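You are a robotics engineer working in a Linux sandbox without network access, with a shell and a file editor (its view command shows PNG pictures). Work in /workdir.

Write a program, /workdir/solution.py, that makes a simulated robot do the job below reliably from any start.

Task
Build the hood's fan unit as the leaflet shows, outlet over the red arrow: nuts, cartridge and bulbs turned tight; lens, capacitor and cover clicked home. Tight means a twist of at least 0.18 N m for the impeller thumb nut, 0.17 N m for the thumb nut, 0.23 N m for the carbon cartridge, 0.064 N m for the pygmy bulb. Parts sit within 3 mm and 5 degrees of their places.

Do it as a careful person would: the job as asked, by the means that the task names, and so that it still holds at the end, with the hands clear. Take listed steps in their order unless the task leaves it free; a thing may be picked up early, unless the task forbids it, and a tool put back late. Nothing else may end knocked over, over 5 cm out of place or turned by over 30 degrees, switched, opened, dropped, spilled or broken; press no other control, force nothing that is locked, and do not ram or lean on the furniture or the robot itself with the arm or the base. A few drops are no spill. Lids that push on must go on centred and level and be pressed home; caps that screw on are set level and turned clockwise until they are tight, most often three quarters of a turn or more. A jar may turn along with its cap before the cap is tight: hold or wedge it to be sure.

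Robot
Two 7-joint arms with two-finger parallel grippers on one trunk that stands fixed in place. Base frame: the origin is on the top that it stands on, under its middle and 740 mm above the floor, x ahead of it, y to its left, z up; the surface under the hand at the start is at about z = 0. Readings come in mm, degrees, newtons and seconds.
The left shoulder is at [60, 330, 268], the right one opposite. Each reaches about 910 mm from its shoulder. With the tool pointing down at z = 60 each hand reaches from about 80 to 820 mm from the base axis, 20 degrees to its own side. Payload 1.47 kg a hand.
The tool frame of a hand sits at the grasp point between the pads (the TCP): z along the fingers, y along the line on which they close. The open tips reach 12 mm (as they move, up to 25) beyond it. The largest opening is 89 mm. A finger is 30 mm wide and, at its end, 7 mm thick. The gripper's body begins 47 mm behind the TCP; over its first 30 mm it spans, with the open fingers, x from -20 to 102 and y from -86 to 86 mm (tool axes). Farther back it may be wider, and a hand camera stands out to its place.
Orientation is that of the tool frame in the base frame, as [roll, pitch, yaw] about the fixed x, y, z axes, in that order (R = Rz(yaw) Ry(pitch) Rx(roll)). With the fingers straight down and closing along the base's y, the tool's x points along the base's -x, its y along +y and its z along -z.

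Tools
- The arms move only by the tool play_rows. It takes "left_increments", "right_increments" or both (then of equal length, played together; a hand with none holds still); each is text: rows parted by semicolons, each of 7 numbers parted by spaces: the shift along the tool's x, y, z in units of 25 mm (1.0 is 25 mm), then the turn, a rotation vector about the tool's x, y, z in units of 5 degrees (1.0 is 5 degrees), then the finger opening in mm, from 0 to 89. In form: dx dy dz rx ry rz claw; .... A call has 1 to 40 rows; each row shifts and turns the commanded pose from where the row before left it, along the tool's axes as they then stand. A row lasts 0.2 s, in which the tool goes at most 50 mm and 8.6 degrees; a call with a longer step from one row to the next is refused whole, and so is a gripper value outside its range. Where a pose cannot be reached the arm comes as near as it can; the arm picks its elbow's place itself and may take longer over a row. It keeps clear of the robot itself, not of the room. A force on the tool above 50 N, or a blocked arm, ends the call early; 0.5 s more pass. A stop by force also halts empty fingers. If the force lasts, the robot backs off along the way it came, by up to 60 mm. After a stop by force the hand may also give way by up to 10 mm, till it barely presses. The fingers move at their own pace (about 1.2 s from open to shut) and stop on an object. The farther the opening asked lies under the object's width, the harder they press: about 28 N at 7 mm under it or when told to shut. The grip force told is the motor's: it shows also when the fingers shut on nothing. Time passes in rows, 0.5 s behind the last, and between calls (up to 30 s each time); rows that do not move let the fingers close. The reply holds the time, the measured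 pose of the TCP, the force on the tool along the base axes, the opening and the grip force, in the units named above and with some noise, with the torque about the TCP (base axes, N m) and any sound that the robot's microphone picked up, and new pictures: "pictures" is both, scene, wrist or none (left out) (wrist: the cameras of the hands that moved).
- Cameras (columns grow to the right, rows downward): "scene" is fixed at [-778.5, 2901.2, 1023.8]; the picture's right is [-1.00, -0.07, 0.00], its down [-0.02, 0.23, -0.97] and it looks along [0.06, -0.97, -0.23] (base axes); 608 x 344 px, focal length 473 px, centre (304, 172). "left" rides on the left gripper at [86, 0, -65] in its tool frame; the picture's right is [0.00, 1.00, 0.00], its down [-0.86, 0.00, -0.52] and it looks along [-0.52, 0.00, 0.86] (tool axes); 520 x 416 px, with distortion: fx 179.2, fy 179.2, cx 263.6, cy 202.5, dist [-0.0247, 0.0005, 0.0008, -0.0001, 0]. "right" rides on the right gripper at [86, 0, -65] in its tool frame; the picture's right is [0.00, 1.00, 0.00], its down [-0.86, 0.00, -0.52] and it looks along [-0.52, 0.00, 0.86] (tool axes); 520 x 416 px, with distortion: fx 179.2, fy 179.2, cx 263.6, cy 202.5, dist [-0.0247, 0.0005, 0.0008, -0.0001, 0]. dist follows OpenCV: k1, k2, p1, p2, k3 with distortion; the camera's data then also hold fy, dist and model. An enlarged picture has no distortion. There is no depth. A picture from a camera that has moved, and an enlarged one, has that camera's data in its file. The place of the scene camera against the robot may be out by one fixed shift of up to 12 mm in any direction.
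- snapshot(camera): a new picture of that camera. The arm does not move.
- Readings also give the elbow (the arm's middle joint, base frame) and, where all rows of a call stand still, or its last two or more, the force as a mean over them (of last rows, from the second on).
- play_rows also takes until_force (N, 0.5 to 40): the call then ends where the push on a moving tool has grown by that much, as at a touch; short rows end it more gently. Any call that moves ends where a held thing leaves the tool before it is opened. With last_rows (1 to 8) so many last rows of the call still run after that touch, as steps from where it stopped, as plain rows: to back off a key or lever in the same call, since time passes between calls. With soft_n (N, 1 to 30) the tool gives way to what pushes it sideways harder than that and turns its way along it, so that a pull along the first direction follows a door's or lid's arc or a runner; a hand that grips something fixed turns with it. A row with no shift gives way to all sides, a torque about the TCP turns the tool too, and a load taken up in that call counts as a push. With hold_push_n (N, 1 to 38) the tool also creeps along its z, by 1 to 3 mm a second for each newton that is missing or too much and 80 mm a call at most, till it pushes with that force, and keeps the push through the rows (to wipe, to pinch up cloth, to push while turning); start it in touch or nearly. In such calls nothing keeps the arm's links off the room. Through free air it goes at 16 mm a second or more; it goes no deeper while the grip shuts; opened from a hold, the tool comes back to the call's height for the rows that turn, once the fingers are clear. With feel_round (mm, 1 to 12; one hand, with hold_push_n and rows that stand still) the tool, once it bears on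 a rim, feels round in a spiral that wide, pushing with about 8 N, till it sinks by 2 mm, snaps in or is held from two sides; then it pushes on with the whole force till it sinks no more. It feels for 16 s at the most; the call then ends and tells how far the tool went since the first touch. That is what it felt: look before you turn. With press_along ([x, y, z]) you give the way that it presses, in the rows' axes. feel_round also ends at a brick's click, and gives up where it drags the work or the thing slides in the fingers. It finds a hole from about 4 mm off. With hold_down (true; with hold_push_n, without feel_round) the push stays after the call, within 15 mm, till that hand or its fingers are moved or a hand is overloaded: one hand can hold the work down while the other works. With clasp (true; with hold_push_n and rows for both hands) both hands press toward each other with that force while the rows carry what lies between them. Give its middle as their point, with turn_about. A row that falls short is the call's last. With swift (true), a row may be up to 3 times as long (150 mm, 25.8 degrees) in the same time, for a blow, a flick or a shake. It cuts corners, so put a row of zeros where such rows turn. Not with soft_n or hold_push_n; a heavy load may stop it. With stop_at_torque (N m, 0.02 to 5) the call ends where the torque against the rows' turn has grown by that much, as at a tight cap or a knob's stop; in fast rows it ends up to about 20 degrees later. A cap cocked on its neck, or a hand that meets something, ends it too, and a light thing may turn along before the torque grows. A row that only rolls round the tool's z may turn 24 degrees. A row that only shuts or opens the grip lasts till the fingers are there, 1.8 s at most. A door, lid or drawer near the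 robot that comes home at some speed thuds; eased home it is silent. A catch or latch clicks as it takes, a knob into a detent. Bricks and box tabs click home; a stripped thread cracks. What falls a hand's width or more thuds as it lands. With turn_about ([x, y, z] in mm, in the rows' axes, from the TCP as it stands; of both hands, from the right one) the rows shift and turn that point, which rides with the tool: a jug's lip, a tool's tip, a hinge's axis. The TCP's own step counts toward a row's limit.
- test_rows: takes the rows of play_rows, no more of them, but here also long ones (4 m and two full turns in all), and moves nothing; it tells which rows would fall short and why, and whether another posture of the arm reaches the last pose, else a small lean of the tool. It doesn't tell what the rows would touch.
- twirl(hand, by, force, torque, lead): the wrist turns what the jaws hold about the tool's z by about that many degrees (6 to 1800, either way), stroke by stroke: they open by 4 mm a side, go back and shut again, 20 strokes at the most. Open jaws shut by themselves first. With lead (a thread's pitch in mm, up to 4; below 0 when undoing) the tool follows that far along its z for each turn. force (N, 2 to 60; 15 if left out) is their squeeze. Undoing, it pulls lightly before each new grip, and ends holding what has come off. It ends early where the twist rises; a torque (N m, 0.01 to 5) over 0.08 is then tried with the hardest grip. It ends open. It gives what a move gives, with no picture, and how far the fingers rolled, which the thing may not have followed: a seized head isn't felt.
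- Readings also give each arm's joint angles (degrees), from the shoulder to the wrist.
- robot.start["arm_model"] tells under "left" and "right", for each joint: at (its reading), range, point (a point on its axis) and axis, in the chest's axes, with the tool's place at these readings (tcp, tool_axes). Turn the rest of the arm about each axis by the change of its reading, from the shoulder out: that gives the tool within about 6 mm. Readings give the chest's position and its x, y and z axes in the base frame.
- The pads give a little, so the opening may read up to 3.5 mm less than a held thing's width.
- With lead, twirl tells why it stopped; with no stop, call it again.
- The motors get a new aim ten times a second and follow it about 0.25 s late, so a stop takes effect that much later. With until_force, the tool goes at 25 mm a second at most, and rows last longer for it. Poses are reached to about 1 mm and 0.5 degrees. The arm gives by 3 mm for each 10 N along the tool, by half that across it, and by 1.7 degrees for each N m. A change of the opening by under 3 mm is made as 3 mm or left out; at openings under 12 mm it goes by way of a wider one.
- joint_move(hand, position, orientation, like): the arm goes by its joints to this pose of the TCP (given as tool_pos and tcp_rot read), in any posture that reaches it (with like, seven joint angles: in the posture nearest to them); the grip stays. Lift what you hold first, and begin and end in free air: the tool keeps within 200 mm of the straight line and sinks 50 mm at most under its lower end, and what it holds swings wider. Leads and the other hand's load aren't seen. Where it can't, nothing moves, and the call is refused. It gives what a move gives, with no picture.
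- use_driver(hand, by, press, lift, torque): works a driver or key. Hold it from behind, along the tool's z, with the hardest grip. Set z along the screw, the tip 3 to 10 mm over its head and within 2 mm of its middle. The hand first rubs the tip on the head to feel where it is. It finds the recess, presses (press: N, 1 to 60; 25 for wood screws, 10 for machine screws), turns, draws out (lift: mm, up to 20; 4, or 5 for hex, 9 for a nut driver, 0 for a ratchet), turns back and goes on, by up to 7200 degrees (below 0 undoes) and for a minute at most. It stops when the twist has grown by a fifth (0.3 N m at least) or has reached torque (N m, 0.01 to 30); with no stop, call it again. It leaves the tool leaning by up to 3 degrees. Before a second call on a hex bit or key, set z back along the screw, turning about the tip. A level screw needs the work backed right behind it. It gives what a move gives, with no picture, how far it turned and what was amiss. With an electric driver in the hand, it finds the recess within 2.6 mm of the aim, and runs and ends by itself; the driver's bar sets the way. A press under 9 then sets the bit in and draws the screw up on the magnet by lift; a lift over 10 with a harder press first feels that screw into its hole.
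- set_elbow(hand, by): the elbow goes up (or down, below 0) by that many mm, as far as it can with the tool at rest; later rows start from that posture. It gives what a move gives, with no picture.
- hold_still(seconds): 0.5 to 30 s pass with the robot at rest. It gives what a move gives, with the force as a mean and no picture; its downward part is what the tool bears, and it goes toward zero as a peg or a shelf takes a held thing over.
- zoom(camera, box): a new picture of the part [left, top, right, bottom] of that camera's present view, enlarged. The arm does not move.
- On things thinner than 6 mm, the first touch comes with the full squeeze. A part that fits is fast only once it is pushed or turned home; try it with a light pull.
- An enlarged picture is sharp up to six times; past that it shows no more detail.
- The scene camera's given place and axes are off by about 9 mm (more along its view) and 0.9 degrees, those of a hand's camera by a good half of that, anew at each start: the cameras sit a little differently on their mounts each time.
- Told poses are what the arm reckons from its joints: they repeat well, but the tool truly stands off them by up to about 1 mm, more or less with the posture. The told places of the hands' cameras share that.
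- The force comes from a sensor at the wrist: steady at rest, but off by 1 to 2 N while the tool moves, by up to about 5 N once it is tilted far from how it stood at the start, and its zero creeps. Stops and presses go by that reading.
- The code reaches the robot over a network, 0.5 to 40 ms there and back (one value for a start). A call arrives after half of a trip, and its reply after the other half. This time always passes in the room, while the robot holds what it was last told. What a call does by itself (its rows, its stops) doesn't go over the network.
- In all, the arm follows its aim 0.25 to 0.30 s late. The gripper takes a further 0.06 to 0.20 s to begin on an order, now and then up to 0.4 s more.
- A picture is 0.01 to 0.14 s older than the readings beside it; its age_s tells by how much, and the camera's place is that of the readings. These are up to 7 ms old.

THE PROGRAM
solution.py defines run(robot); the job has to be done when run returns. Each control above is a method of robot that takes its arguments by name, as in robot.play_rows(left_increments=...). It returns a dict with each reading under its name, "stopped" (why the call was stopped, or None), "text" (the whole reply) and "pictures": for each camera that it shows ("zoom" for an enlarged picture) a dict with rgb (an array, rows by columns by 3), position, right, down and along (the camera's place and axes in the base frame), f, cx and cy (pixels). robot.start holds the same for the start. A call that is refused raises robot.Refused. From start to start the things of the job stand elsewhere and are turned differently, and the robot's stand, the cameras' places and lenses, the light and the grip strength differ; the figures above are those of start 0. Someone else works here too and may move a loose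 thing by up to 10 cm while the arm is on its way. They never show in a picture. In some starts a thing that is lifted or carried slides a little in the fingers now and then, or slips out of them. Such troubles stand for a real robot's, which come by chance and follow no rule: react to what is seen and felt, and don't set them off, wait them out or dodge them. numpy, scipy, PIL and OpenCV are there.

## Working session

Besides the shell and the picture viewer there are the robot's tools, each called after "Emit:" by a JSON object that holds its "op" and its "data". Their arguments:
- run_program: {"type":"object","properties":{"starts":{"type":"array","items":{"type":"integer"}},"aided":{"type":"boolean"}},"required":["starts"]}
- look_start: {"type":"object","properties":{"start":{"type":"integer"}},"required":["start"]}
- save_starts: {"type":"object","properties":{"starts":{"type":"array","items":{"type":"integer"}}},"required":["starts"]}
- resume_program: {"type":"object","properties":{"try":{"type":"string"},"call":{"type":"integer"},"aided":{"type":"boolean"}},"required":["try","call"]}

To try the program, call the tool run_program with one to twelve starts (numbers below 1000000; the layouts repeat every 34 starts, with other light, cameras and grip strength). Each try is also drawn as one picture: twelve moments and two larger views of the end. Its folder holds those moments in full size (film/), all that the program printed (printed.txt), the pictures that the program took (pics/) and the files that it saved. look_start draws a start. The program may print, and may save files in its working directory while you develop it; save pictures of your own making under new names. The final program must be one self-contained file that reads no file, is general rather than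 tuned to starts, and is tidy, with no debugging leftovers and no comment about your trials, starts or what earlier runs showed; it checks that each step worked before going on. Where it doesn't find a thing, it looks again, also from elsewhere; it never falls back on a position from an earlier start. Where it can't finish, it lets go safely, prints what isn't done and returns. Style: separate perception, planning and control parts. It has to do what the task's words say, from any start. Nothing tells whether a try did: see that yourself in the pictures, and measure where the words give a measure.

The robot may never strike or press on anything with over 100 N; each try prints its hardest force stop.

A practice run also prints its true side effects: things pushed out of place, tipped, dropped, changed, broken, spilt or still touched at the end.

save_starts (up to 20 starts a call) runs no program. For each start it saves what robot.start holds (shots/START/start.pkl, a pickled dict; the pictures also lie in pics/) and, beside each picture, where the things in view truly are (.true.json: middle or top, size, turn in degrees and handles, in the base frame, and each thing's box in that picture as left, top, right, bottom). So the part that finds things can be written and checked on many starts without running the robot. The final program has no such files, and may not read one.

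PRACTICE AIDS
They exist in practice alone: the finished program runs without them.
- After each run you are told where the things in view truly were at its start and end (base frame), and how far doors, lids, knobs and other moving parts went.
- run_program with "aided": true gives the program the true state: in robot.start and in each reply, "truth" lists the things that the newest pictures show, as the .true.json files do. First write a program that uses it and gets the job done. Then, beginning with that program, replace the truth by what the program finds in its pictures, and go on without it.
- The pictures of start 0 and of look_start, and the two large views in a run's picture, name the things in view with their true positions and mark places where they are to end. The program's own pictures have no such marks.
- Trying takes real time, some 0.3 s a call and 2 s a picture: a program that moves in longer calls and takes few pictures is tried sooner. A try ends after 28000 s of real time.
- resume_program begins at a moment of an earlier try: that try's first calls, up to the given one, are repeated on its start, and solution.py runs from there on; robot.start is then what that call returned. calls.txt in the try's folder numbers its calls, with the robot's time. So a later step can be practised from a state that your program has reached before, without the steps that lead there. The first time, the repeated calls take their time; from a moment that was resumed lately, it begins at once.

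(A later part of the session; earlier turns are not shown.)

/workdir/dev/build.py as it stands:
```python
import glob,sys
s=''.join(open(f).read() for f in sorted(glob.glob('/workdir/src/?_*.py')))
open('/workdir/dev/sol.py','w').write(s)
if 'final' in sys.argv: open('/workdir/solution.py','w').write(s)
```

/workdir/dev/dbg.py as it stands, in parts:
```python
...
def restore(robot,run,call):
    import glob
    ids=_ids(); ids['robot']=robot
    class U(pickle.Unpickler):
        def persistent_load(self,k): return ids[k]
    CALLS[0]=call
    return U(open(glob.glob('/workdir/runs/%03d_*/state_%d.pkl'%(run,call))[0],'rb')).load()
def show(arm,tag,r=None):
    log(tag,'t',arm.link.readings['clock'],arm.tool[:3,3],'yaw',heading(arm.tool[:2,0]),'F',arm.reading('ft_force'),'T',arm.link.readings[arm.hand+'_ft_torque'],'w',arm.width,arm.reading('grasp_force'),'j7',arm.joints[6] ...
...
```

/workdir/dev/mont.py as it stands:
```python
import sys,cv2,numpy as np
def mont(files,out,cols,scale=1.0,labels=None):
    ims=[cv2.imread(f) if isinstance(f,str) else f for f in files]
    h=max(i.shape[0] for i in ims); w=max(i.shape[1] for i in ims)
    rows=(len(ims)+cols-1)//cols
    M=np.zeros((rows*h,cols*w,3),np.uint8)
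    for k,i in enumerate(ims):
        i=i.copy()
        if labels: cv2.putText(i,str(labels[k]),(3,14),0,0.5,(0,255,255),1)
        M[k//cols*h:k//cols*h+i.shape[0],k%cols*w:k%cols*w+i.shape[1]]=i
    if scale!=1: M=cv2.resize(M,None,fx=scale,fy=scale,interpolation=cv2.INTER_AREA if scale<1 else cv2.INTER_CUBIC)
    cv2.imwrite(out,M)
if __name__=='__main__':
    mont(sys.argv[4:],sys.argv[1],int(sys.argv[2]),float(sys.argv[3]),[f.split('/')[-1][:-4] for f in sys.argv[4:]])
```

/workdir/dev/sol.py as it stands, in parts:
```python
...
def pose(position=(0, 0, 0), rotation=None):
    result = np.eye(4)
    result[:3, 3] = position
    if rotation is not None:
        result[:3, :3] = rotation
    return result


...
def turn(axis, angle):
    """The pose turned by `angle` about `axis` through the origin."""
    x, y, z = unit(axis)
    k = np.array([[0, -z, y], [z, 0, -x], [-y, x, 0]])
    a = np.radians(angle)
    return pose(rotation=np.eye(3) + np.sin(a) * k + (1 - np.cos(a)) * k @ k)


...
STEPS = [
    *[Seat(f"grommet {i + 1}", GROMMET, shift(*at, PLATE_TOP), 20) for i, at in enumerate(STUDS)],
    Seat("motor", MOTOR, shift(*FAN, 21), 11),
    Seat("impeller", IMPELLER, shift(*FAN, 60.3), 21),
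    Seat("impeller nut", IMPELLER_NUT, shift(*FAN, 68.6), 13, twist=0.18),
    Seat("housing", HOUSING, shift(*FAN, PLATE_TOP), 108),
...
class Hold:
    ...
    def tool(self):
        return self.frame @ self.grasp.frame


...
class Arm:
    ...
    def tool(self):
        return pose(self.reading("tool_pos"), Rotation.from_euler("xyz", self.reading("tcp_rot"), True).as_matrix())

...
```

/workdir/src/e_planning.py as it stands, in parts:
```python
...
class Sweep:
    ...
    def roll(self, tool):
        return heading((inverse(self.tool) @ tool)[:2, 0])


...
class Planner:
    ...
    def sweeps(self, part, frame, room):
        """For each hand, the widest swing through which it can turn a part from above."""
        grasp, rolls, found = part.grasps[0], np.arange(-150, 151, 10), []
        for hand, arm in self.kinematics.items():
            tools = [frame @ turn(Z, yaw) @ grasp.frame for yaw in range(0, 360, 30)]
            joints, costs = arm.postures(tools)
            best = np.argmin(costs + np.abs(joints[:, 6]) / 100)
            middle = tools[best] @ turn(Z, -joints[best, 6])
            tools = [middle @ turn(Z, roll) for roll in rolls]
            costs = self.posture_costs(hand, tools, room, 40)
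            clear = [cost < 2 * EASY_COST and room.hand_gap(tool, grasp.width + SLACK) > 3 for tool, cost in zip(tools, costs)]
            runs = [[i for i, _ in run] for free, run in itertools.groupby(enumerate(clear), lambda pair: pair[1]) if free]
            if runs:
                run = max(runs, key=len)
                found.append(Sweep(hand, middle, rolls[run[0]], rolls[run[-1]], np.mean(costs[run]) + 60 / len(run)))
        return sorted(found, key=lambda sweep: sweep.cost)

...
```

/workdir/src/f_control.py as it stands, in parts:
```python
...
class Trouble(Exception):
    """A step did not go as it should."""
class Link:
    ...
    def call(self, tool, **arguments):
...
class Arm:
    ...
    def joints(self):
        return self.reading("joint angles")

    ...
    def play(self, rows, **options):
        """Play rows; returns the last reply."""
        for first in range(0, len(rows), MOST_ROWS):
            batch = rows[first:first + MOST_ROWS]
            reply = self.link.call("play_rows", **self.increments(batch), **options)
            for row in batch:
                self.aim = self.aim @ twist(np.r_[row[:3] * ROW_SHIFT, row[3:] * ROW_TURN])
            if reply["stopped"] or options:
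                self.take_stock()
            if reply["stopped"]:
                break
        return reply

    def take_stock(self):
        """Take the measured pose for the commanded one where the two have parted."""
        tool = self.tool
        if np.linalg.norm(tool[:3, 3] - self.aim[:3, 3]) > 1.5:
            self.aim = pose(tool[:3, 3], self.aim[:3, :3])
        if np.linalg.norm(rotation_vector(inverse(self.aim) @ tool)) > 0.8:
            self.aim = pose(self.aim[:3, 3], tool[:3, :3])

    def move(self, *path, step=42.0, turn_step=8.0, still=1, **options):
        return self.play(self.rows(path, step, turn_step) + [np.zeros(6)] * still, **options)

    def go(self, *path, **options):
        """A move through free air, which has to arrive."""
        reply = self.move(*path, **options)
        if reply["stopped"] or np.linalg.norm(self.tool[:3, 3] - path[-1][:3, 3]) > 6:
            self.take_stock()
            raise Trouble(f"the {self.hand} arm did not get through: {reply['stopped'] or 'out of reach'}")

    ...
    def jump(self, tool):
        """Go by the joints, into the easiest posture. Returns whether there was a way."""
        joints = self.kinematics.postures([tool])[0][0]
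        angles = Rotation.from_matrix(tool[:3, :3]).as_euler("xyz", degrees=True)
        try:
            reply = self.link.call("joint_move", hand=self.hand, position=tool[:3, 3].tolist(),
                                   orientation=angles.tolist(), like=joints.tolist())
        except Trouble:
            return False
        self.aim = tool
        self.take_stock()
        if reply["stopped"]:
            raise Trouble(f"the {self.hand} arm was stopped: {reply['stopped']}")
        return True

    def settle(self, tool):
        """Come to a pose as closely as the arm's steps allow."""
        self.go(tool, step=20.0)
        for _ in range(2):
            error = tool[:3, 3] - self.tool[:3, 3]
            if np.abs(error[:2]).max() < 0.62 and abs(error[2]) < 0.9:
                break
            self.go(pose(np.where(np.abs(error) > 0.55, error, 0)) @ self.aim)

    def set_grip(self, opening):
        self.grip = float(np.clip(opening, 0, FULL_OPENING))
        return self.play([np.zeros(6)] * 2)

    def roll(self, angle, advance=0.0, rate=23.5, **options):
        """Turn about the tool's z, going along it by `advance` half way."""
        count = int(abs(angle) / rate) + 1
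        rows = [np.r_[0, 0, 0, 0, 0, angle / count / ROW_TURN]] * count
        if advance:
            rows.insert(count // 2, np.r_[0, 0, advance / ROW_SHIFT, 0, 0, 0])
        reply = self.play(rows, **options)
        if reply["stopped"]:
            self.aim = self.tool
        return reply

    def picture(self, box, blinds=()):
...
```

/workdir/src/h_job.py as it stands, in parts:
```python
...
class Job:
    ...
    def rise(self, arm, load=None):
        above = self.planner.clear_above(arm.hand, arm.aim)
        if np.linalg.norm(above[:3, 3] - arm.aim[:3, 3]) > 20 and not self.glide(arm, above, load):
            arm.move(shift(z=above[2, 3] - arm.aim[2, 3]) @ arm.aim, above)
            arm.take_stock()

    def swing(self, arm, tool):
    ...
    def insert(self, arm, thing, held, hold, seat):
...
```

```bash
cd /workdir; cat > dev/pr.sh <<'E'
#!/bin/bash
sed -e 's/\(right\|left\) joints allow a turn about the tool.s z of: \[[^]]*\]//' -e 's/the commanded pose .*\(got\|one\)//' -e 's/(\(right\|left\) hand)//' -e 's/  */ /g' -e 's/the force on the tool changed by as much as was asked/FORCE/' /workdir/runs/$1/printed.txt | cut -c1-${2:-230}
E
chmod +x dev/pr.sh; dev/pr.sh 020_start16
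```

```text
[187] == housing left 0 0.0 3.9 True t 433.8
[194] relook housing [-0.38 0.42 0. ] [ 0. -0. 0.4] 0.84 1024
[196] down None [ 0.11 -0.18 -0.18]
[197] gripped 3.9 26.5 [-1. 0.3 0.1]
[198] relook housing [-0.56 -0.9 0. ] [ 0. 0. -0.09] 0.82 682
[199] lifted 3.9 [-0.9 0.1 -2.2] [-0.13 -0.02 -0.01]
[201] posture [ 27.2 -10.6 4.5 130. 0.8 60.2 -148.5] [ 34.06 -10.32 -2.1 129.7 -0.59 60.57 -147.5 ]
[202] in hand [ 1.69 -0.49 -0.09] [-0.33 0.05 0.04] 0.86 701
[203] plate [-1.66 0.43 0.67] [-0. 0. -0.14] 0.96 1882
[205] aligned [ -0.32 0.58 111.72] [ 0.13 -0.05 0.19] [-0.4 0.4 -2.4]
[207] pushed 4 stopped in row 6 : FORCE; [0.58 0.18 0.32] [-0.9 0.5 -2.1] [ 0.05 -0.2 0. ]
[208] in hand [-0.03 -0.04 -0.27] [ 0.09 -0.06 0.09] 0.92 436
[208] part above seat [0.02 0.75 0.67]
[211] relook housing [ 0.1 -0.59 0. ] [0. 0. 0.04] 0.91 803
[211] == guard left 10 0.0 0.3 True t 473.0
[217] relook guard [-1.25 0.42 0. ] [ 0. 0. -0.06] 0.92 334
[219] down None [0.05 0.18 0.18]
[220] gripped 23.8 27.2 [-0.4 -0.3 -0.2]
[221] relook guard [-0.48 -0.69 0. ] [ 0. -0. 0.07] 0.94 258
[222] lifted 23.8 [-0.7 0.3 -1.2] [-0.04 -0.09 -0.02]
[224] posture [ 45.3 -3.1 -1.7 131.4 -0.6 51.9 -76.1] [ 28.53 -3.22 14.78 131.63 0.89 51.41 -77.5 ]
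[225] in hand [ 0.97 -0.06 -0.25] [0.12 0.08 0.16] 0.91 259
[226] plate [ 0.17 -0.33 -0.22] [ 0. 0. -0.07] 0.87 1618
[227] aligned [-0.05 -0.14 22.5 ] [-0.23 -0.23 0.05] [-0.6 0.5 -1.1]
[228] pushed 4 stopped in row 11 : FORCE; [-0.15 0.46 0.1 ] [-0.4 1. 1.4] [-0.19 -0.27 0.05]
[229] in hand [ 0.05 0.11 -0.37] [-0.2 -0.12 -0.07] 0.92 247
[229] part above seat [-0.46 -0.21 0.47]
[232] relook guard [ 0.14 -0.3 0. ] [0. 0. 0.05] 0.93 297
[232] == thumb nut 1 left 0 0.0 0.0 True t 499.7
[238] relook thumb nut [-0.1 0.42 -0. ] [ 0. -0. -0.] 0.96 108
[240] down None [0.4 0.38 0.51]
[241] gripped 24.2 26.8 [-0.4 0.4 -0.4]
[242] relook thumb nut [-0.07 0.3 -0. ] [0. 0. 0.] 0.97 70
[243] lifted 24.2 [-0.5 0.1 -0.9] [-0.01 -0.08 -0.02]
[245] posture [ 50.2 -14.1 -16.6 142.6 -5. 50.9 -142.7] [ 31.01 -13.48 2.21 142.65 1.06 50.74 -147.5 ]
[246] in hand [-0.35 0.05 0.3 ] [-0.06 -0.48 0. ] 1.0 70
[247] plate [0.05 0.07 0.38] [-0. -0. 0.07] 0.89 1533
[248] aligned [-0.08 -0.54 18.07] [-0.04 -0.08 -0.07] [-0.6 0.2 -0.7]
[249] pushed 4 stopped in row 7 : FORCE; [ 0.42 -0.04 6.07] [-0.3 0.2 0.2] [-0.05 -0.09 -0.01]
[250] pushed 8 stopped in row 3 : FORCE; [ 0.42 -0.04 6.07] [-0.3 0.5 0.4] [-0.06 -0.05 -0.01]
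[251] in hand [-0.1 0.27 -0.02] [-0.56 0.8 -0. ] 0.97 70
[251] part above seat [0.13 0.51 6.09]
[251] [('right', np.int64(-150), np.int64(150), np.float64(1.9375004932972815)), ('left', np.int64(-150), np.int64(150), np.float64(1.9404819683978316))]
[252] height [0.14 0.59 6.06] 0.97
[254] height [0.08 0.56 6.17] 0.99
[258] roll 299 t 534.0 [371.5 124.2 141.2] yaw -177.5 F [ 3.7 0.6 -0.6] T [-0.01, -0.05, 0.0] w 24.6 27.4 j7 -140.5 
[260] height [0.04 0.48 5.05] 0.98
[264] roll 358 t 542.6 [371.8 124.2 140.7] yaw 64.1 F [ 0.8 0.7 -0.3] T [0.01, 0.01, -0.03] w 24.6 27.2 j7 95.7 stopped in row 5 : the torque grew by the amount asked; 
[265] fine t 544.2 [371.9 124.2 140.7] yaw 60.9 F [ 0.1 0.3 -0.3] T [-0.04, 0.0, 0.0] w 24.6 27.4 j7 92.6 
[266] fine t 545.8 [371.9 124.2 140.7] yaw 58.0 F [-0.3 0.3 -0.2] T [-0.05, -0.04, -0.01] w 24.6 27.9 j7 89.7 
[267] fine t 547.4 [371.9 124.2 140.7] yaw 55.2 F [-0.7 -0.1 -0.5] T [0.01, -0.08, 0.01] w 24.6 27.2 j7 86.9 
[268] fine t 548.9 [371.9 124.2 140.7] yaw 52.1 F [-0.6 0.4 -0.5] T [-0.06, -0.07, 0.0] w 24.6 27.6 j7 83.8 
[269] fine t 550.5 [371.9 124.2 140.7] yaw 48.9 F [-0.4 0.2 -0.4] T [-0.03, -0.05, -0.01] w 24.6 27.4 j7 80.7 
[270] fine t 552.1 [371.9 124.2 140.7] yaw 46.1 F [-0.4 0.5 -0.5] T [-0.06, -0.03, 0.01] w 24.6 27.1 j7 77.9 
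[271] fine t 553.7 [371.9 124.2 140.7] yaw 42.9 F [-0.1 0.4 -0.1] T [-0.04, -0.01, 0.01] w 24.6 27.4 j7 74.7 
[272] fine t 555.2 [371.9 124.2 140.6] yaw 40.2 F [-0.6 0.2 -0.1] T [-0.02, -0.08, 0.0] w 24.6 27.2 j7 72.1 
[273] fine t 556.8 [371.9 124.2 140.6] yaw 37.0 F [-0.2 0.4 -0.3] T [-0.07, -0.01, 0.0] w 24.6 27.3 j7 68.9 
[274] fine t 558.4 [371.9 124.2 140.6] yaw 34.1 F [-0.4 0.2 -0.4] T [-0.04, -0.03, 0.0] w 24.6 27.1 j7 66.0 
[275] fine t 560.0 [371.9 124.2 140.6] yaw 31.0 F [-0.3 0.2 -0.7] T [-0.03, -0.02, 0.0] w 24.6 26.7 j7 63.0 
[276] fine t 561.5 [372. 124.2 140.6] yaw 28.1 F [-0.4 0.1 -0.3] T [-0.02, -0.04, 0.0] w 24.6 26.9 j7 60.1 
[277] fine t 563.1 [372. 124.2 140.6] yaw 25.0 F [-0.4 0.4 -0.2] T [-0.05, -0.07, -0.01] w 24.6 27.0 j7 57.0 
[278] fine t 564.7 [372. 124.2 140.6] yaw 21.9 F [-0.7 0.2 -0.5] T [-0.03, -0.09, -0.01] w 24.6 26.9 j7 54.0 
[279] still t 566.2 [372. 124.2 140.6] yaw 21.9 F [-0.7 0.2 -0.6] T [-0.03, -0.1, -0.01] w 24.6 27.6 j7 54.0
[280] still t 567.8 [372. 124.2 140.6] yaw 21.9 F [-0.8 0.2 -0.5] T [-0.02, -0.1, -0.01] w 24.6 27.4 j7 54.0
[281] still t 569.3 [372. 124.2 140.6] yaw 21.9 F [-0.6 0.3 -0.5] T [-0.03, -0.1, -0.01] w 24.6 27.2 j7 54.0
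[283] height [-0.29 0.24 5.81] 0.94
[284] free t 572.0 [372. 124.2 140.6] yaw 21.9 F [-0.6 0.3 -0.5] T [-0.04, -0.09, -0.01] w 34.3 0.0 j7 54.0
[285] free t 573.6 [372. 124.2 140.6] yaw 21.9 F [-0.6 0.3 -0.6] T [-0.04, -0.08, -0.02] w 34.3 0.1 j7 54.0
[286] free t 575.1 [372. 124.2 140.6] yaw 21.9 F [-0.6 0.3 -0.5] T [-0.05, -0.1, -0.02] w 34.3 0.1 j7 54.0
[288] relook thumb nut [-0.07 -0.2 -0. ] [ 0. -0. -0.] 0.96 108
[288] == thumb nut 2 right 1 1.2 0.0 True t 576.5
[295] relook thumb nut [ 0.65 -0.7 -0. ] [-0. -0. -0.] 1.0 108
[297] down None [0.15 0.5 0.31]
[298] gripped 25.0 22.7 [0.8 0.3 0.4]
[299] relook thumb nut [ 0.14 0.18 -0. ] [-0. 0. -0.] 0.99 76
[300] lifted 25.0 [ 1.2 0.2 -0.2] [-0.04 0.18 0.01]
[302] posture [ 27.4 -5.7 14.1 134.5 1.3 50.9 40.9] [ 48.52 -5.4 -6.76 134.38 -1.09 51.05 42.5 ]
[303] in hand [0.08 0.35 0.73] [-0.73 1.74 0. ] 0.99 76
[304] plate [1.93 0.05 0.13] [ 0. -0. -0.] 0.85 1940
[307] aligned [ 0.27 -0.61 17.71] [-0.13 -0.04 -0.07] [ 1.2 -0.2 0. ]
[308] pushed 4 stopped in row 7 : FORCE; [-0.53 -0.11 5.81] [ 1.1 -0.1 0.5] [0.03 0.18 0.03]
[309] pushed 8 stopped in row 3 : FORCE; [-0.53 -0.01 5.81] [1.2 0.2 0.7] [-0.06 0.18 0.02]
[310] in hand [-0.37 -0.03 -0.24] [ 0.08 0.21 -0. ] 0.97 75
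[310] part above seat [-0.76 -0.07 6.05]
[310] [('right', np.int64(-150), np.int64(150), np.float64(1.9644592540912957)), ('left', np.int64(-150), np.int64(150), np.float64(1.9792799255290774))]
[311] height [-0.86 -0.07 5.94] 0.93
[312] roll 107 t 610.8 [372.9 -53.4 142.7] yaw -107.6 F [0.1 2.7 0.2] T [0.06, -0.04, 0.04] w 25.4 22.6 j7 146.5 
[314] height [-0.57 0.06 5.6 ] 0.97
[318] roll 407 t 622.9 [372.3 -53.3 140.8] yaw -107.5 F [-1.5 1.4 0.3] T [0.01, 0.14, 0.04] w 25.0 27.1 j7 147.7 
[320] height [-0.49 0.24 4.81] 0.98
[324] roll 707 t 633.1 [372.4 -52.6 139.8] yaw -107.9 F [0.8 2.9 0.2] T [0.01, 0.14, 0.03] w 25.0 22.4 j7 148.1 
[326] height [-0.42 0.38 3.61] 0.98
[330] roll 1007 t 643.6 [372.6 -52.8 140.7] yaw -107.5 F [-1.8 6.2 0.1] T [0.19, 0.21, 0.03] w 25.0 21.7 j7 147.5 
[332] height [-0.23 0.36 3.05] 0.98
[336] roll 1307 t 656.4 [372.6 -52.8 140.3] yaw -107.7 F [-2.5 5.3 0.1] T [0.06, 0.16, 0.03] w 25.0 27.5 j7 147.5 
[338] height [-0.1 0.35 2.14] 0.98
[342] roll 1607 t 666.8 [372.7 -52.5 138.8] yaw -107.4 F [-1.4 6.3 0. ] T [0.06, 0.13, 0.04] w 25.0 22.3 j7 147.3 
[344] height [-0.29 0.49 1.11] 0.95
[348] roll 1907 t 678.8 [372.4 -52.9 137.6] yaw -107.4 F [-1.4 5.9 0.2] T [0.2, 0.24, 0.03] w 25.0 22.4 j7 147.4 
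[350] height [-0.31 0.53 0.34] 0.98
[354] roll 2162 t 690.8 [371.9 -53.5 138. ] yaw -63.2 F [ 1.1 -1.7 0.6] T [-0.04, 0.16, -0.04] w 25.0 27.7 j7 103.1 stopped in row 13 : the torque grew by the amount asked; 
[355] fine t 692.4 [371.8 -53.4 138. ] yaw -65.7 F [ 1.7 -2.5 0.2] T [-0.02, 0.12, 0.06] w 25.0 27.4 j7 105.8 
[356] fine t 693.9 [371.8 -53.4 138. ] yaw -68.8 F [ 1.5 -2.7 0.5] T [0.01, 0.1, 0.05] w 25.0 28.0 j7 109.0 
[357] fine t 695.5 [371.9 -53.4 138.1] yaw -72.0 F [ 1.9 -2.7 0.5] T [-0.06, 0.2, 0.08] w 25.0 28.0 j7 112.0 
[358] fine t 697.1 [371.9 -53.3 138.1] yaw -74.6 F [ 2.3 -2.3 -0.1] T [-0.01, 0.22, 0.06] w 25.0 27.2 j7 114.7 
[359] fine t 698.6 [371.9 -53.2 138.1] yaw -77.9 F [ 1.5 -2.5 0.1] T [-0.06, 0.1, 0.09] w 25.0 27.3 j7 117.5 
[360] fine t 700.2 [372. -52.5 137.9] yaw -80.7 F [ 2.3 -2.3 0.2] T [-0.05, 0.13, 0.04] w 25.0 28.2 j7 120.6 
[361] fine t 701.8 [372. -52. 137.9] yaw -83.7 F [ 1.8 2.8 -0.1] T [0.0, 0.15, 0.08] w 25.0 26.7 j7 123.6 
[362] fine t 703.4 [372.1 -52.6 138. ] yaw -86.9 F [ 4.5 0.6 -0.1] T [0.03, 0.16, 0.08] w 24.6 27.0 j7 126.7 
[363] fine t 705.0 [372.2 -52.5 138. ] yaw -89.7 F [1.8 0.4 0. ] T [0.02, 0.22, 0.08] w 24.6 26.8 j7 129.4 
[364] fine t 706.5 [372.2 -52.6 138. ] yaw -92.6 F [4.3 0.9 0. ] T [0.03, 0.21, 0.1] w 24.2 26.4 j7 132.2 
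[365] fine t 708.1 [372.3 -52.6 138. ] yaw -95.6 F [4.7 1.2 0.1] T [0.01, 0.21, 0.11] w 24.2 26.4 j7 135.1 
[366] fine t 709.7 [372.3 -52.6 138. ] yaw -98.7 F [ 4.6 1.3 -0.1] T [-0.01, 0.18, 0.12] w 24.2 26.9 j7 138.5 
[367] fine t 711.3 [372.4 -52.6 138. ] yaw -101.7 F [4.6 0.7 0.1] T [0.02, 0.06, 0.17] w 24.6 26.9 j7 141.6 
[368] fine t 712.8 [372.5 -52.6 138. ] yaw -104.7 F [4.6 0.8 0. ] T [0.08, 0.07, 0.2] w 24.6 26.2 j7 144.6 
[369] still t 714.4 [372.5 -52.6 138. ] yaw -104.8 F [ 4.8 0.8 -0.1] T [-0.01, 0.08, 0.13] w 24.6 26.9 j7 144.7
[370] still t 715.9 [372.5 -52.6 138. ] yaw -104.8 F [4.5 0.9 0.1] T [0.05, 0.17, 0.07] w 24.6 26.5 j7 144.6
[371] still t 717.4 [372.5 -52.7 138. ] yaw -104.8 F [4.9 0.8 0. ] T [-0.02, 0.16, 0.09] w 24.6 26.7 j7 144.6
[373] height [-0.17 0.56 -0.46] 0.94
[374] free t 720.2 [371.5 -53. 137.9] yaw -104.8 F [ 1.2 -0.1 0. ] T [0.02, 0.18, 0.02] w 33.5 0.1 j7 144.6
[375] free t 721.7 [371.5 -53. 137.9] yaw -104.8 F [1.3 0. 0.2] T [0.0, 0.19, 0.02] w 33.5 0.0 j7 144.6
[376] free t 723.2 [371.5 -53. 137.9] yaw -104.8 F [1.3 0. 0.2] T [0.01, 0.19, 0.02] w 33.5 0.1 j7 144.6
[378] relook thumb nut [ 0.01 -0.4 -0. ] [-0. 0. -0.] 0.93 108
[378] == cartridge right 0 0.0 0.0 True t 724.6
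[384] relook cartridge [0.87 0.01 0. ] [-0. -0. -0.02] 0.93 350
[386] down None [0.03 0.29 0.38]
[387] gripped 12.1 23.9 [ 0.2 -0.6 1.9]
[388] relook cartridge [ 0.46 -0.06 0. ] [-0. -0. 0.58] 0.89 249
[389] lifted 12.1 [ 1.5 -0.2 -1.8] [0.02 0.24 0.02]
[391] posture [ 22.5 5.1 27.4 118.6 -2.5 56.9 141.9] [ 48.15 4.52 1.19 118.67 -0.12 56.67 140. ]
[392] in hand [ 0.25 -0.63 3.96] [ 0.33 0.63 -0.27] 0.88 252
[393] plate [-0.66 0.06 -0.57] [-0. -0. 0.21] 0.91 959
[394] aligned [ 0.35 0.1 22.45] [-0.03 -0.03 -0.05] [ 1.3 -0.1 -1.5]
[395] pushed 4 stopped in row 10 : FORCE; [-0.25 -0. 3.55] [ 1.5 0.3 -2.5] [0.04 0.16 0.02]
[396] pushed 8 stopped in row 3 : FORCE; [-0.25 -0. 3.55] [ 1.3 -0.2 -2.4] [0.05 0.19 0.03]
[397] in hand [ 0.25 -0.13 0.82] [ 0.24 -0.32 0.15] 0.9 251
[397] part above seat [-0.17 -0.04 2.72]
[397] [('right', np.int64(-150), np.int64(150), np.float64(1.943905748384755)), ('left', np.int64(-150), np.int64(150), np.float64(2.0520708185973873))]
[398] height [ 0.03 -0.21 2.75] 0.88
[399] roll 9 t 752.2 [372.1 35.1 163.4] yaw -99.9 F [-1.1 -2.6 -1.5] T [0.06, 0.1, 0.05] w 12.1 23.7 j7 151.5 
[401] height [ 0.07 -0.38 2.72] 0.86
[405] roll 110 t 759.6 [372.9 35. 156.3] yaw -20.9 F [ 0.9 -0.9 0.1] T [0.02, 0.19, -0.07] w 12.1 21.4 j7 73.6 stopped in row 6 : the torque grew by the amount asked; 
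[406] fine t 761.2 [372.9 35. 156.3] yaw -23.4 F [ 1.2 -0.5 0.1] T [-0.01, 0.19, 0.24] w 12.1 20.8 j7 76.1 
[407] fine t 762.7 [372.9 34.9 156.2] yaw -26.5 F [ 1.2 -0.5 0. ] T [0.02, 0.21, 0.23] w 12.1 20.9 j7 79.1 
[408] fine t 764.3 [372.9 34.9 156.2] yaw -28.9 F [ 1.6 -0.9 0.1] T [0.04, 0.21, 0.43] w 12.1 20.5 j7 81.5 
[409] still t 765.8 [372.9 34.9 156.2] yaw -28.9 F [ 1.7 -1. 0.2] T [0.06, 0.26, 0.47] w 12.1 20.9 j7 81.6
[410] still t 767.4 [372.9 34.9 156.2] yaw -28.9 F [ 1.8 -0.8 0.1] T [0.04, 0.22, 0.46] w 12.1 20.8 j7 81.6
[411] still t 768.9 [372.9 34.9 156.2] yaw -28.9 F [ 1.5 -0.5 0.1] T [0.01, 0.21, 0.45] w 12.1 20.2 j7 81.6
[413] height [ 0.08 -0.05 0.98] 0.69
[414] free t 771.7 [372.9 34.9 156.1] yaw -29.9 F [ 1.3 -0.1 0.1] T [0.03, 0.19, 0.02] w 21.4 0.0 j7 82.6
[415] free t 773.2 [372.9 34.9 156.1] yaw -29.9 F [ 1.5 -0.6 0.4] T [0.1, 0.22, 0.02] w 21.4 0.1 j7 82.6
[416] free t 774.7 [372.9 34.9 156.1] yaw -29.9 F [ 1.2 -0.4 -0.1] T [0.07, 0.18, 0.01] w 21.4 0.0 j7 82.6
[418] relook cartridge [-0.02 0.08 0. ] [ 0. 0. -0.67] 0.68 330
[418] == bulb 1 left 6 1.0 1.4 True t 776.1
[425] relook bulb [-1.73 -1.06 0. ] [ 0. -0. -0.08] 0.99 110
[427] down None [0.04 0.23 0.24]
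[428] gripped 26.1 27.2 [ 0.7 -1.2 0.1]
[429] relook bulb [-0.41 -0.35 0. ] [ 0. -0. 0.19] 0.56 43
[430] lifted 26.1 [ 0.3 -0.7 -0.4] [ 0.09 0.06 -0.07]
[432] posture [ 48.1 36.4 39.5 111.4 -80.4 87.4 143.8] [ 92.54 30.05 -12.63 113.03 -61.31 65.86 137.5 ]
[433] in hand [ 0.31 0.13 -1.5 ] [-0.19 3.42 0.13] 1.0 43
[434] plate [-1.83 -0.74 0.21] [ 0. 0. -0.18] 0.87 1425
[436] aligned [-0.47 -0.55 23.65] [-0.04 -0.03 0.04] [-1.8 4.7 -1.5]
[437] pushed 4 stopped in row 5 : FORCE; [ 0.53 -0.25 18.05] [-1.2 5.5 -0.5] [-0.35 -0.33 -0.69]
[438] pushed 8 stopped in row 8 : FORCE; [ 0.73 -0.05 6.75] [ 0.1 5. -0.8] [-0.35 -0.35 -0.68]
[439] in hand [-0.06 -0.18 -1.48] [ 0.19 0.7 -0.25] 1.0 43
[439] part above seat [-0.43 -0.08 7.89]
[439] [('right', np.int64(-90), np.int64(40), np.float64(4.28650446203974)), ('left', np.int64(-10), np.int64(120), np.float64(4.289115262456762))]
[440] height [0.28 0.16 7.99] 1.0
[447] roll 129 t 821.8 [ 337.2 -121.9 82.3] yaw 177.7 F [ 4. 0.1 -0.9] T [-0.04, -0.04, 0.01] w 26.1 27.4 j7 -86.4 
[449] height [0.54 0.82 6.81] 0.76
[453] roll 259 t 832.0 [ 337.9 -122.1 82.8] yaw 177.9 F [ 5.4 1.7 -1.2] T [-0.25, -0.24, 0.0] w 25.7 22.2 j7 -86.4 
[455] height [0.79 1.09 5.71] 0.9
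[459] roll 388 t 842.3 [ 337.7 -122.2 81.6] yaw 178.0 F [ 8.7 2.9 -0.6] T [-0.24, -0.28, -0.04] w 26.1 27.5 j7 -86.2 
[461] height [0.92 1.1 4.51] 0.93
[465] roll 518 t 852.2 [ 338.2 -122.2 81. ] yaw 177.4 F [13.3 2.5 0.8] T [0.04, -0.3, -0.01] w 26.1 22.9 j7 -86.8 
[467] height [1.04 1.17 3.89] 0.94
[471] roll 648 t 862.6 [ 338. -122.1 80.1] yaw 177.7 F [13.8 4.5 3.3] T [-0.13, -0.33, -0.04] w 25.7 28.0 j7 -86.5 
[473] height [1.08 1.17 3.7 ] 0.95
[477] roll 777 t 873.1 [ 339.1 -122.2 79.2] yaw 178.3 F [18.8 1.4 -0.5] T [-0.08, -0.52, -0.01] w 26.1 27.2 j7 -86.2 
[479] height [1.01 1.02 3.63] 0.94
Traceback (most recent call last):
 File "solution.py", line 38, in run
 if seat.twist: screw(job,arm,th,seat,tool)
 ~~~~~^^^^^^^^^^^^^^^^^^^^^^
 File "solution.py", line 22, in screw
 arm.roll(back); arm.go(shift(z=z)@sw.tool@turn(Z,sw.last+back),still=0)
 ~~~~~~^^^^^^^^^^^^^^^^^^^^^^^^^^^^^^^^^^^^^^^^^^^^^^^^^
 File "/workdir/dev/sol.py", line 1052, in go
 raise Trouble(f"the {self.hand} arm did not get through: {reply['stopped'] or 'out of reach'}")
sol.Trouble: the left arm did not get through: out of reach
```

```bash
cd /workdir && ls runs/020_start16/*.pkl; python dev/mont.py v/a.png 3 0.8 runs/020_start16/f*_c{425,429,433,439,440,449,461,473,479}_bulb.jpg
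```

```text
runs/020_start16/state_187.pkl
runs/020_start16/state_208.pkl
runs/020_start16/state_211.pkl
runs/020_start16/state_229.pkl
runs/020_start16/state_232.pkl
runs/020_start16/state_251.pkl
runs/020_start16/state_264.pkl
runs/020_start16/state_288.pkl
runs/020_start16/state_310.pkl
runs/020_start16/state_354.pkl
runs/020_start16/state_378.pkl
runs/020_start16/state_397.pkl
runs/020_start16/state_405.pkl
runs/020_start16/state_418.pkl
runs/020_start16/state_439.pkl
```

View /workdir/v/a.png

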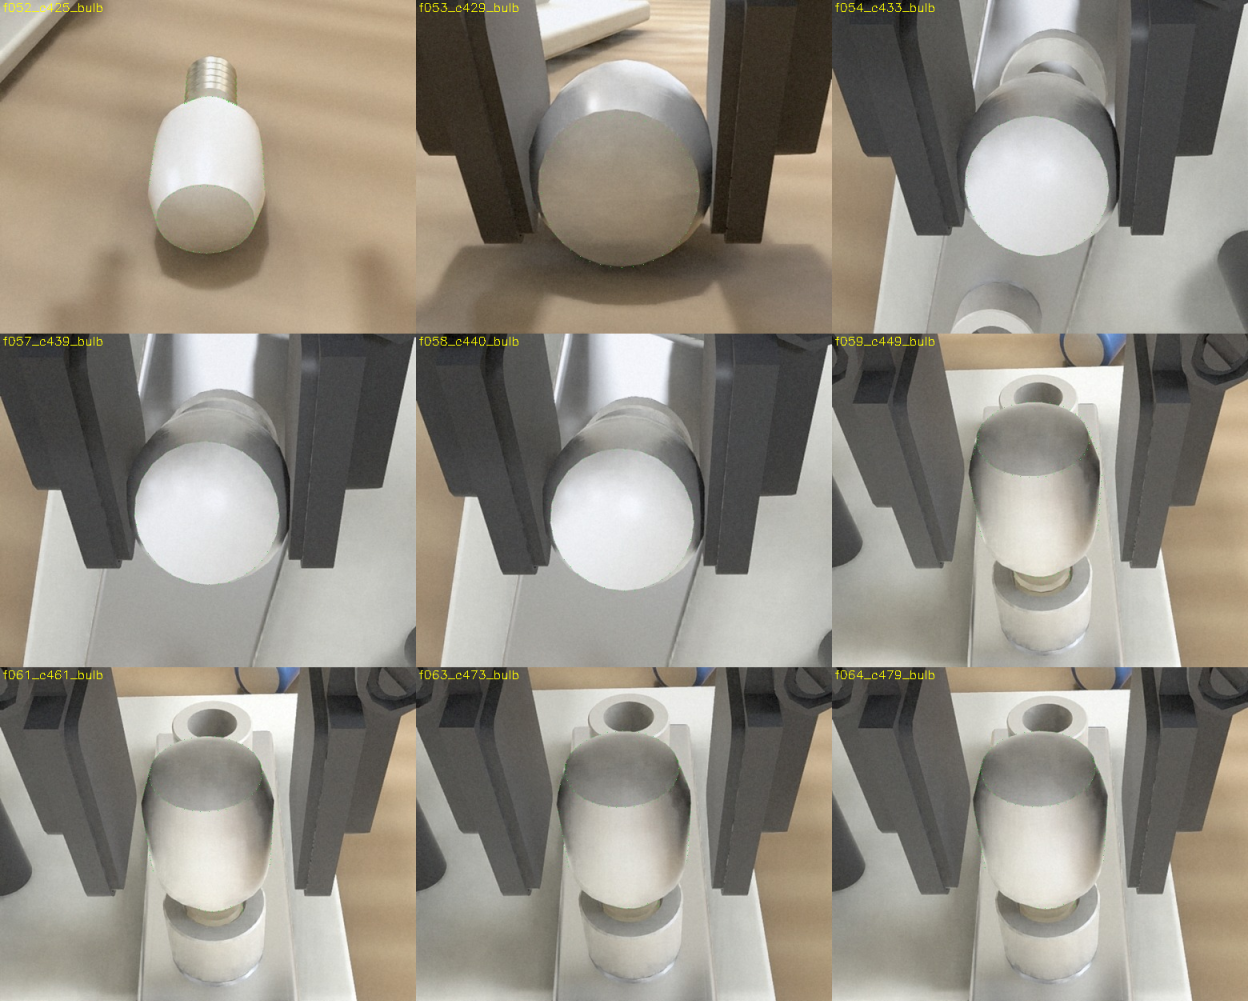

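```bash
cd /workdir && python - <<'E'
s=open('src/f_control.py').read()
old=s[s.index("            if reply[\"stopped\"] or options:"):s.index("    def move(self")]
new='''            if reply["stopped"] or "out of reach" in reply["text"] or "hold_push_n" in options:
                self.aim = self.tool
                break
        return reply

'''
s=s.replace(old,new)
s=s.replace("            self.take_stock()\n            raise Trouble(f\"the {self.hand} arm did not","            raise Trouble(f\"the {self.hand} arm did not")
s=s.replace('''        self.aim = tool
        self.take_stock()
        if reply["stopped"]:
''','''        self.aim = tool
        if reply["stopped"]:
            self.aim = self.tool
''')
s=s.replace('''            self.go(pose(np.where(np.abs(error) > 0.55, error, 0)) @ self.aim)
''','''            self.go(pose(np.where(np.abs(error) > 0.55, error, 0)) @ self.aim)
        self.aim = tool
''')
s=s.replace('''        reply = self.play(rows, **options)
        if reply["stopped"]:
            self.aim = self.tool
        return reply
''','''        return self.play(rows, **options)
''')
open('src/f_control.py','w').write(s)
s=open('src/h_job.py').read()
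s=s.replace("            arm.take_stock()\n","")
open('src/h_job.py','w').write(s)
s=open('src/e_planning.py').read()
s=s.replace("middle = tools[best] @ turn(Z, -joints[best, 6])","middle = tools[best] @ turn(Z, -joints[best, 6] * np.sign(arm.axes[6] @ arm.tool[:3, 2]))")
open('src/e_planning.py','w').write(s)
E
grep -n take_stock src/*; python dev/build.py; cat > solution.py <<'E'
import sys,time; sys.path.insert(0,'/workdir/dev')
from dbg import *
def run(robot):
    job,arm,th=restore(robot,20,354); job.link.readings=robot.start
    seat=STEPS[9]; goal=job.plate.frame@seat.frame; g=seat.part.grasps[0]
    arm.set_grip(34); arm.roll(-150); arm.settle(pose(np.r_[goal[:2,3]+[-0.3,0.4],138],arm.aim[:3,:3])); show(arm,'free',job.link.call('hold_still',seconds=1))
    arm.set_grip(16); show(arm,'gripped')
    for i in range(30):
        r=arm.play([np.r_[0,0,0,0,0,1.0]]); show(arm,'fine',r)
    arm.set_grip(34); arm.roll(-100)
    for t in (0.25,0.35,0.5,0.8):
        r=job.link.call('twirl',hand=arm.hand,by=180,force=25,torque=t,lead=1.0); show(arm,'twirl %.2f'%t,r)
E
```

```text
(no output)
```

Emit:
{"op": "resume_program", "data": {"try": "020_start16", "call": 354}}

```text
start 16: the program ran to its end; ended at 823 s after 42 calls; force stops 0; side effects: none; picture: runs/021_start16/film.png
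truly, at the start (base frame, mm): fan plate middle [344.0, -10.0, 60.0], turned -90.0 degrees; rubber grommet middle [336.0, 261.0, 5.0], turned -156.0 degrees; rubber grommet middle [274.0, 233.0, 5.0], turned -170.0 degrees; fan motor middle [119.0, 104.0, 30.0], turned 158.0 degrees; impeller middle [235.0, 472.0, 18.0], turned -174.0 degrees; fan housing middle [484.0, 450.0, 45.0], turned 74.0 degrees; fan guard middle [249.0, -288.0, 11.0], turned -20.0 degrees; impeller thumb nut middle [172.0, 217.0, 14.0], turned 71.0 degrees; thumb nut middle [309.0, -429.0, 9.0], turned -105.0 degrees; thumb nut middle [181.0, -14.0, 9.0], turned 68.0 degrees; carbon cartridge middle [484.0, -255.0, 20.0], turned -90.0 degrees; pygmy bulb middle [453.0, 209.0, 13.0], turned -164.0 degrees; pygmy bulb middle [645.0, 225.0, 13.0], turned -135.0 degrees; lamp lens middle [488.0, -450.0, 25.0], turned -149.0 degrees; capacitor middle [503.0, -153.0, 12.0], turned 151.0 degrees; terminal cover middle [511.0, -17.0, 11.0], turned -81.0 degrees
truly, at the end (base frame, mm): fan plate middle [344.0, -10.0, 60.0], turned -90.0 degrees; fan motor middle [367.0, 27.0, 51.0], turned 151.0 degrees; impeller middle [372.0, 35.0, 78.0], turned 91.0 degrees; fan housing middle [378.0, 35.0, 57.0], turned -90.0 degrees; fan guard middle [372.0, 35.0, 113.0], turned -90.0 degrees; impeller thumb nut middle [372.0, 35.0, 82.0], turned 2.0 degrees; thumb nut middle [372.0, -54.0, 115.0], turned 20.0 degrees; thumb nut middle [372.0, 124.0, 119.0], turned 154.0 degrees; carbon cartridge middle [484.0, -255.0, 20.0], turned -90.0 degrees; pygmy bulb middle [453.0, 209.0, 13.0], turned -164.0 degrees; capacitor middle [503.0, -153.0, 12.0], turned 151.0 degrees; terminal cover middle [511.0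, -17.0, 11.0], turned -81.0 degrees; bulb holder middle [521.0, 80.0, 10.0], turned -90.0 degrees; leaflet middle [662.0, -50.0, 133.0], turned -92.0 degrees
-1.6 F [1.7 0.  0.2] T [0.08, 0.18, 0.23] w 25.0 28.0 j7 41.7 right joints allow a turn about the tool's z of: [130.0, -210.0]
[381] fine t 717.7 [372.  -53.7 138.5] yaw -6.8 F [1.4 0.5 0.1] T [-0.02, 0.17, 0.19] w 25.0 28.3 j7 46.9 right joints allow a turn about the tool's z of: [130.0, -220.0]
[382] fine t 719.3 [372.2 -53.7 138.7] yaw -11.9 F [-0.1 -1.7  2.7] T [-0.05, 0.19, 0.07] w 25.0 27.6 j7 51.9 right joints allow a turn about the tool's z of: [120.0, -220.0]
[383] fine t 720.1 [372.7 -53.8 138.8] yaw -16.8 F [ 0.7 -0.9  3.3] T [-0.05, 0.2, 0.13] w 24.6 27.3 j7 56.9 right joints allow a turn about the tool's z of: [120.0, -230.0]
[384] fine t 720.9 [372.1 -53.5 138.6] yaw -21.5 F [ 1.1 -0.5  3.1] T [0.03, 0.23, 0.29] w 24.6 26.7 j7 61.6 right joints allow a turn about the tool's z of: [110.0, -230.0]
[385] fine t 721.6 [372.1 -53.4 138.4] yaw -26.6 F [1.2 0.3 0.7] T [0.02, 0.14, 0.29] w 25.0 27.5 j7 66.6 right joints allow a turn about the tool's z of: [110.0, -240.0]
[386] fine t 722.4 [372.  -53.3 138.4] yaw -31.7 F [ 0.9 -0.5  0.7] T [0.02, 0.2, 0.26] w 25.0 28.6 j7 71.6 right joints allow a turn about the tool's z of: [100.0, -240.0]
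[387] fine t 723.2 [371.9 -53.3 138.4] yaw -36.9 F [1.2 0.1 1. ] T [0.04, 0.17, 0.19] w 25.0 27.6 j7 76.8 right joints allow a turn about the tool's z of: [100.0, -250.0]
[388] fine t 724.0 [371.9 -53.2 138.3] yaw -42.0 F [1.1 0.  0.7] T [-0.04, 0.21, 0.15] w 25.0 28.6 j7 81.8 right joints allow a turn about the tool's z of: [90.0, -250.0]
[389] fine t 724.8 [372.5 -53.8 138.4] yaw -47.1 F [ 2.6 -0.2 -0.2] T [0.09, 0.13, 0.04] w 24.6 26.9 j7 86.7 right joints allow a turn about the tool's z of: [90.0, -260.0]
[390] fine t 725.5 [372.1 -53.4 138.4] yaw -51.6 F [ 1.4 -0.2  0.6] T [0.01, 0.17, 0.26] w 24.6 27.3 j7 91.3 right joints allow a turn about the tool's z of: [80.0, -260.0]
[393] twirl 0.25 t 752.4 [372.5 -53.9 137.6] yaw -25.1 F [ 1.3 -0.4  0. ] T [0.06, 0.2, 0.02] w 37.4 0.1 j7 65.2 fingers rolled: 58.0 strokes: 4 stopped: the twist at the wrist rose to the torque asked for
[394] twirl 0.35 t 772.4 [372.4 -53.7 137. ] yaw -24.6 F [ 1.6 -0.3  0.1] T [0.05, 0.23, 0.01] w 37.4 0.0 j7 64.8 fingers rolled: 180.0 strokes: 3
[395] twirl 0.50 t 793.4 [372.1 -53.5 137. ] yaw -23.9 F [ 1.5 -0.1  0.2] T [0.02, 0.23, 0.02] w 37.4 0.0 j7 63.6 fingers rolled: 180.0 strokes: 3
[396] twirl 0.80 t 823.0 [372.1 -53.5 136. ] yaw -24.2 F [ 1.5 -0.2  0.2] T [0.04, 0.23, 0.02] w 37.4 0.0 j7 64.2 fingers rolled: 180.0 strokes: 5
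```

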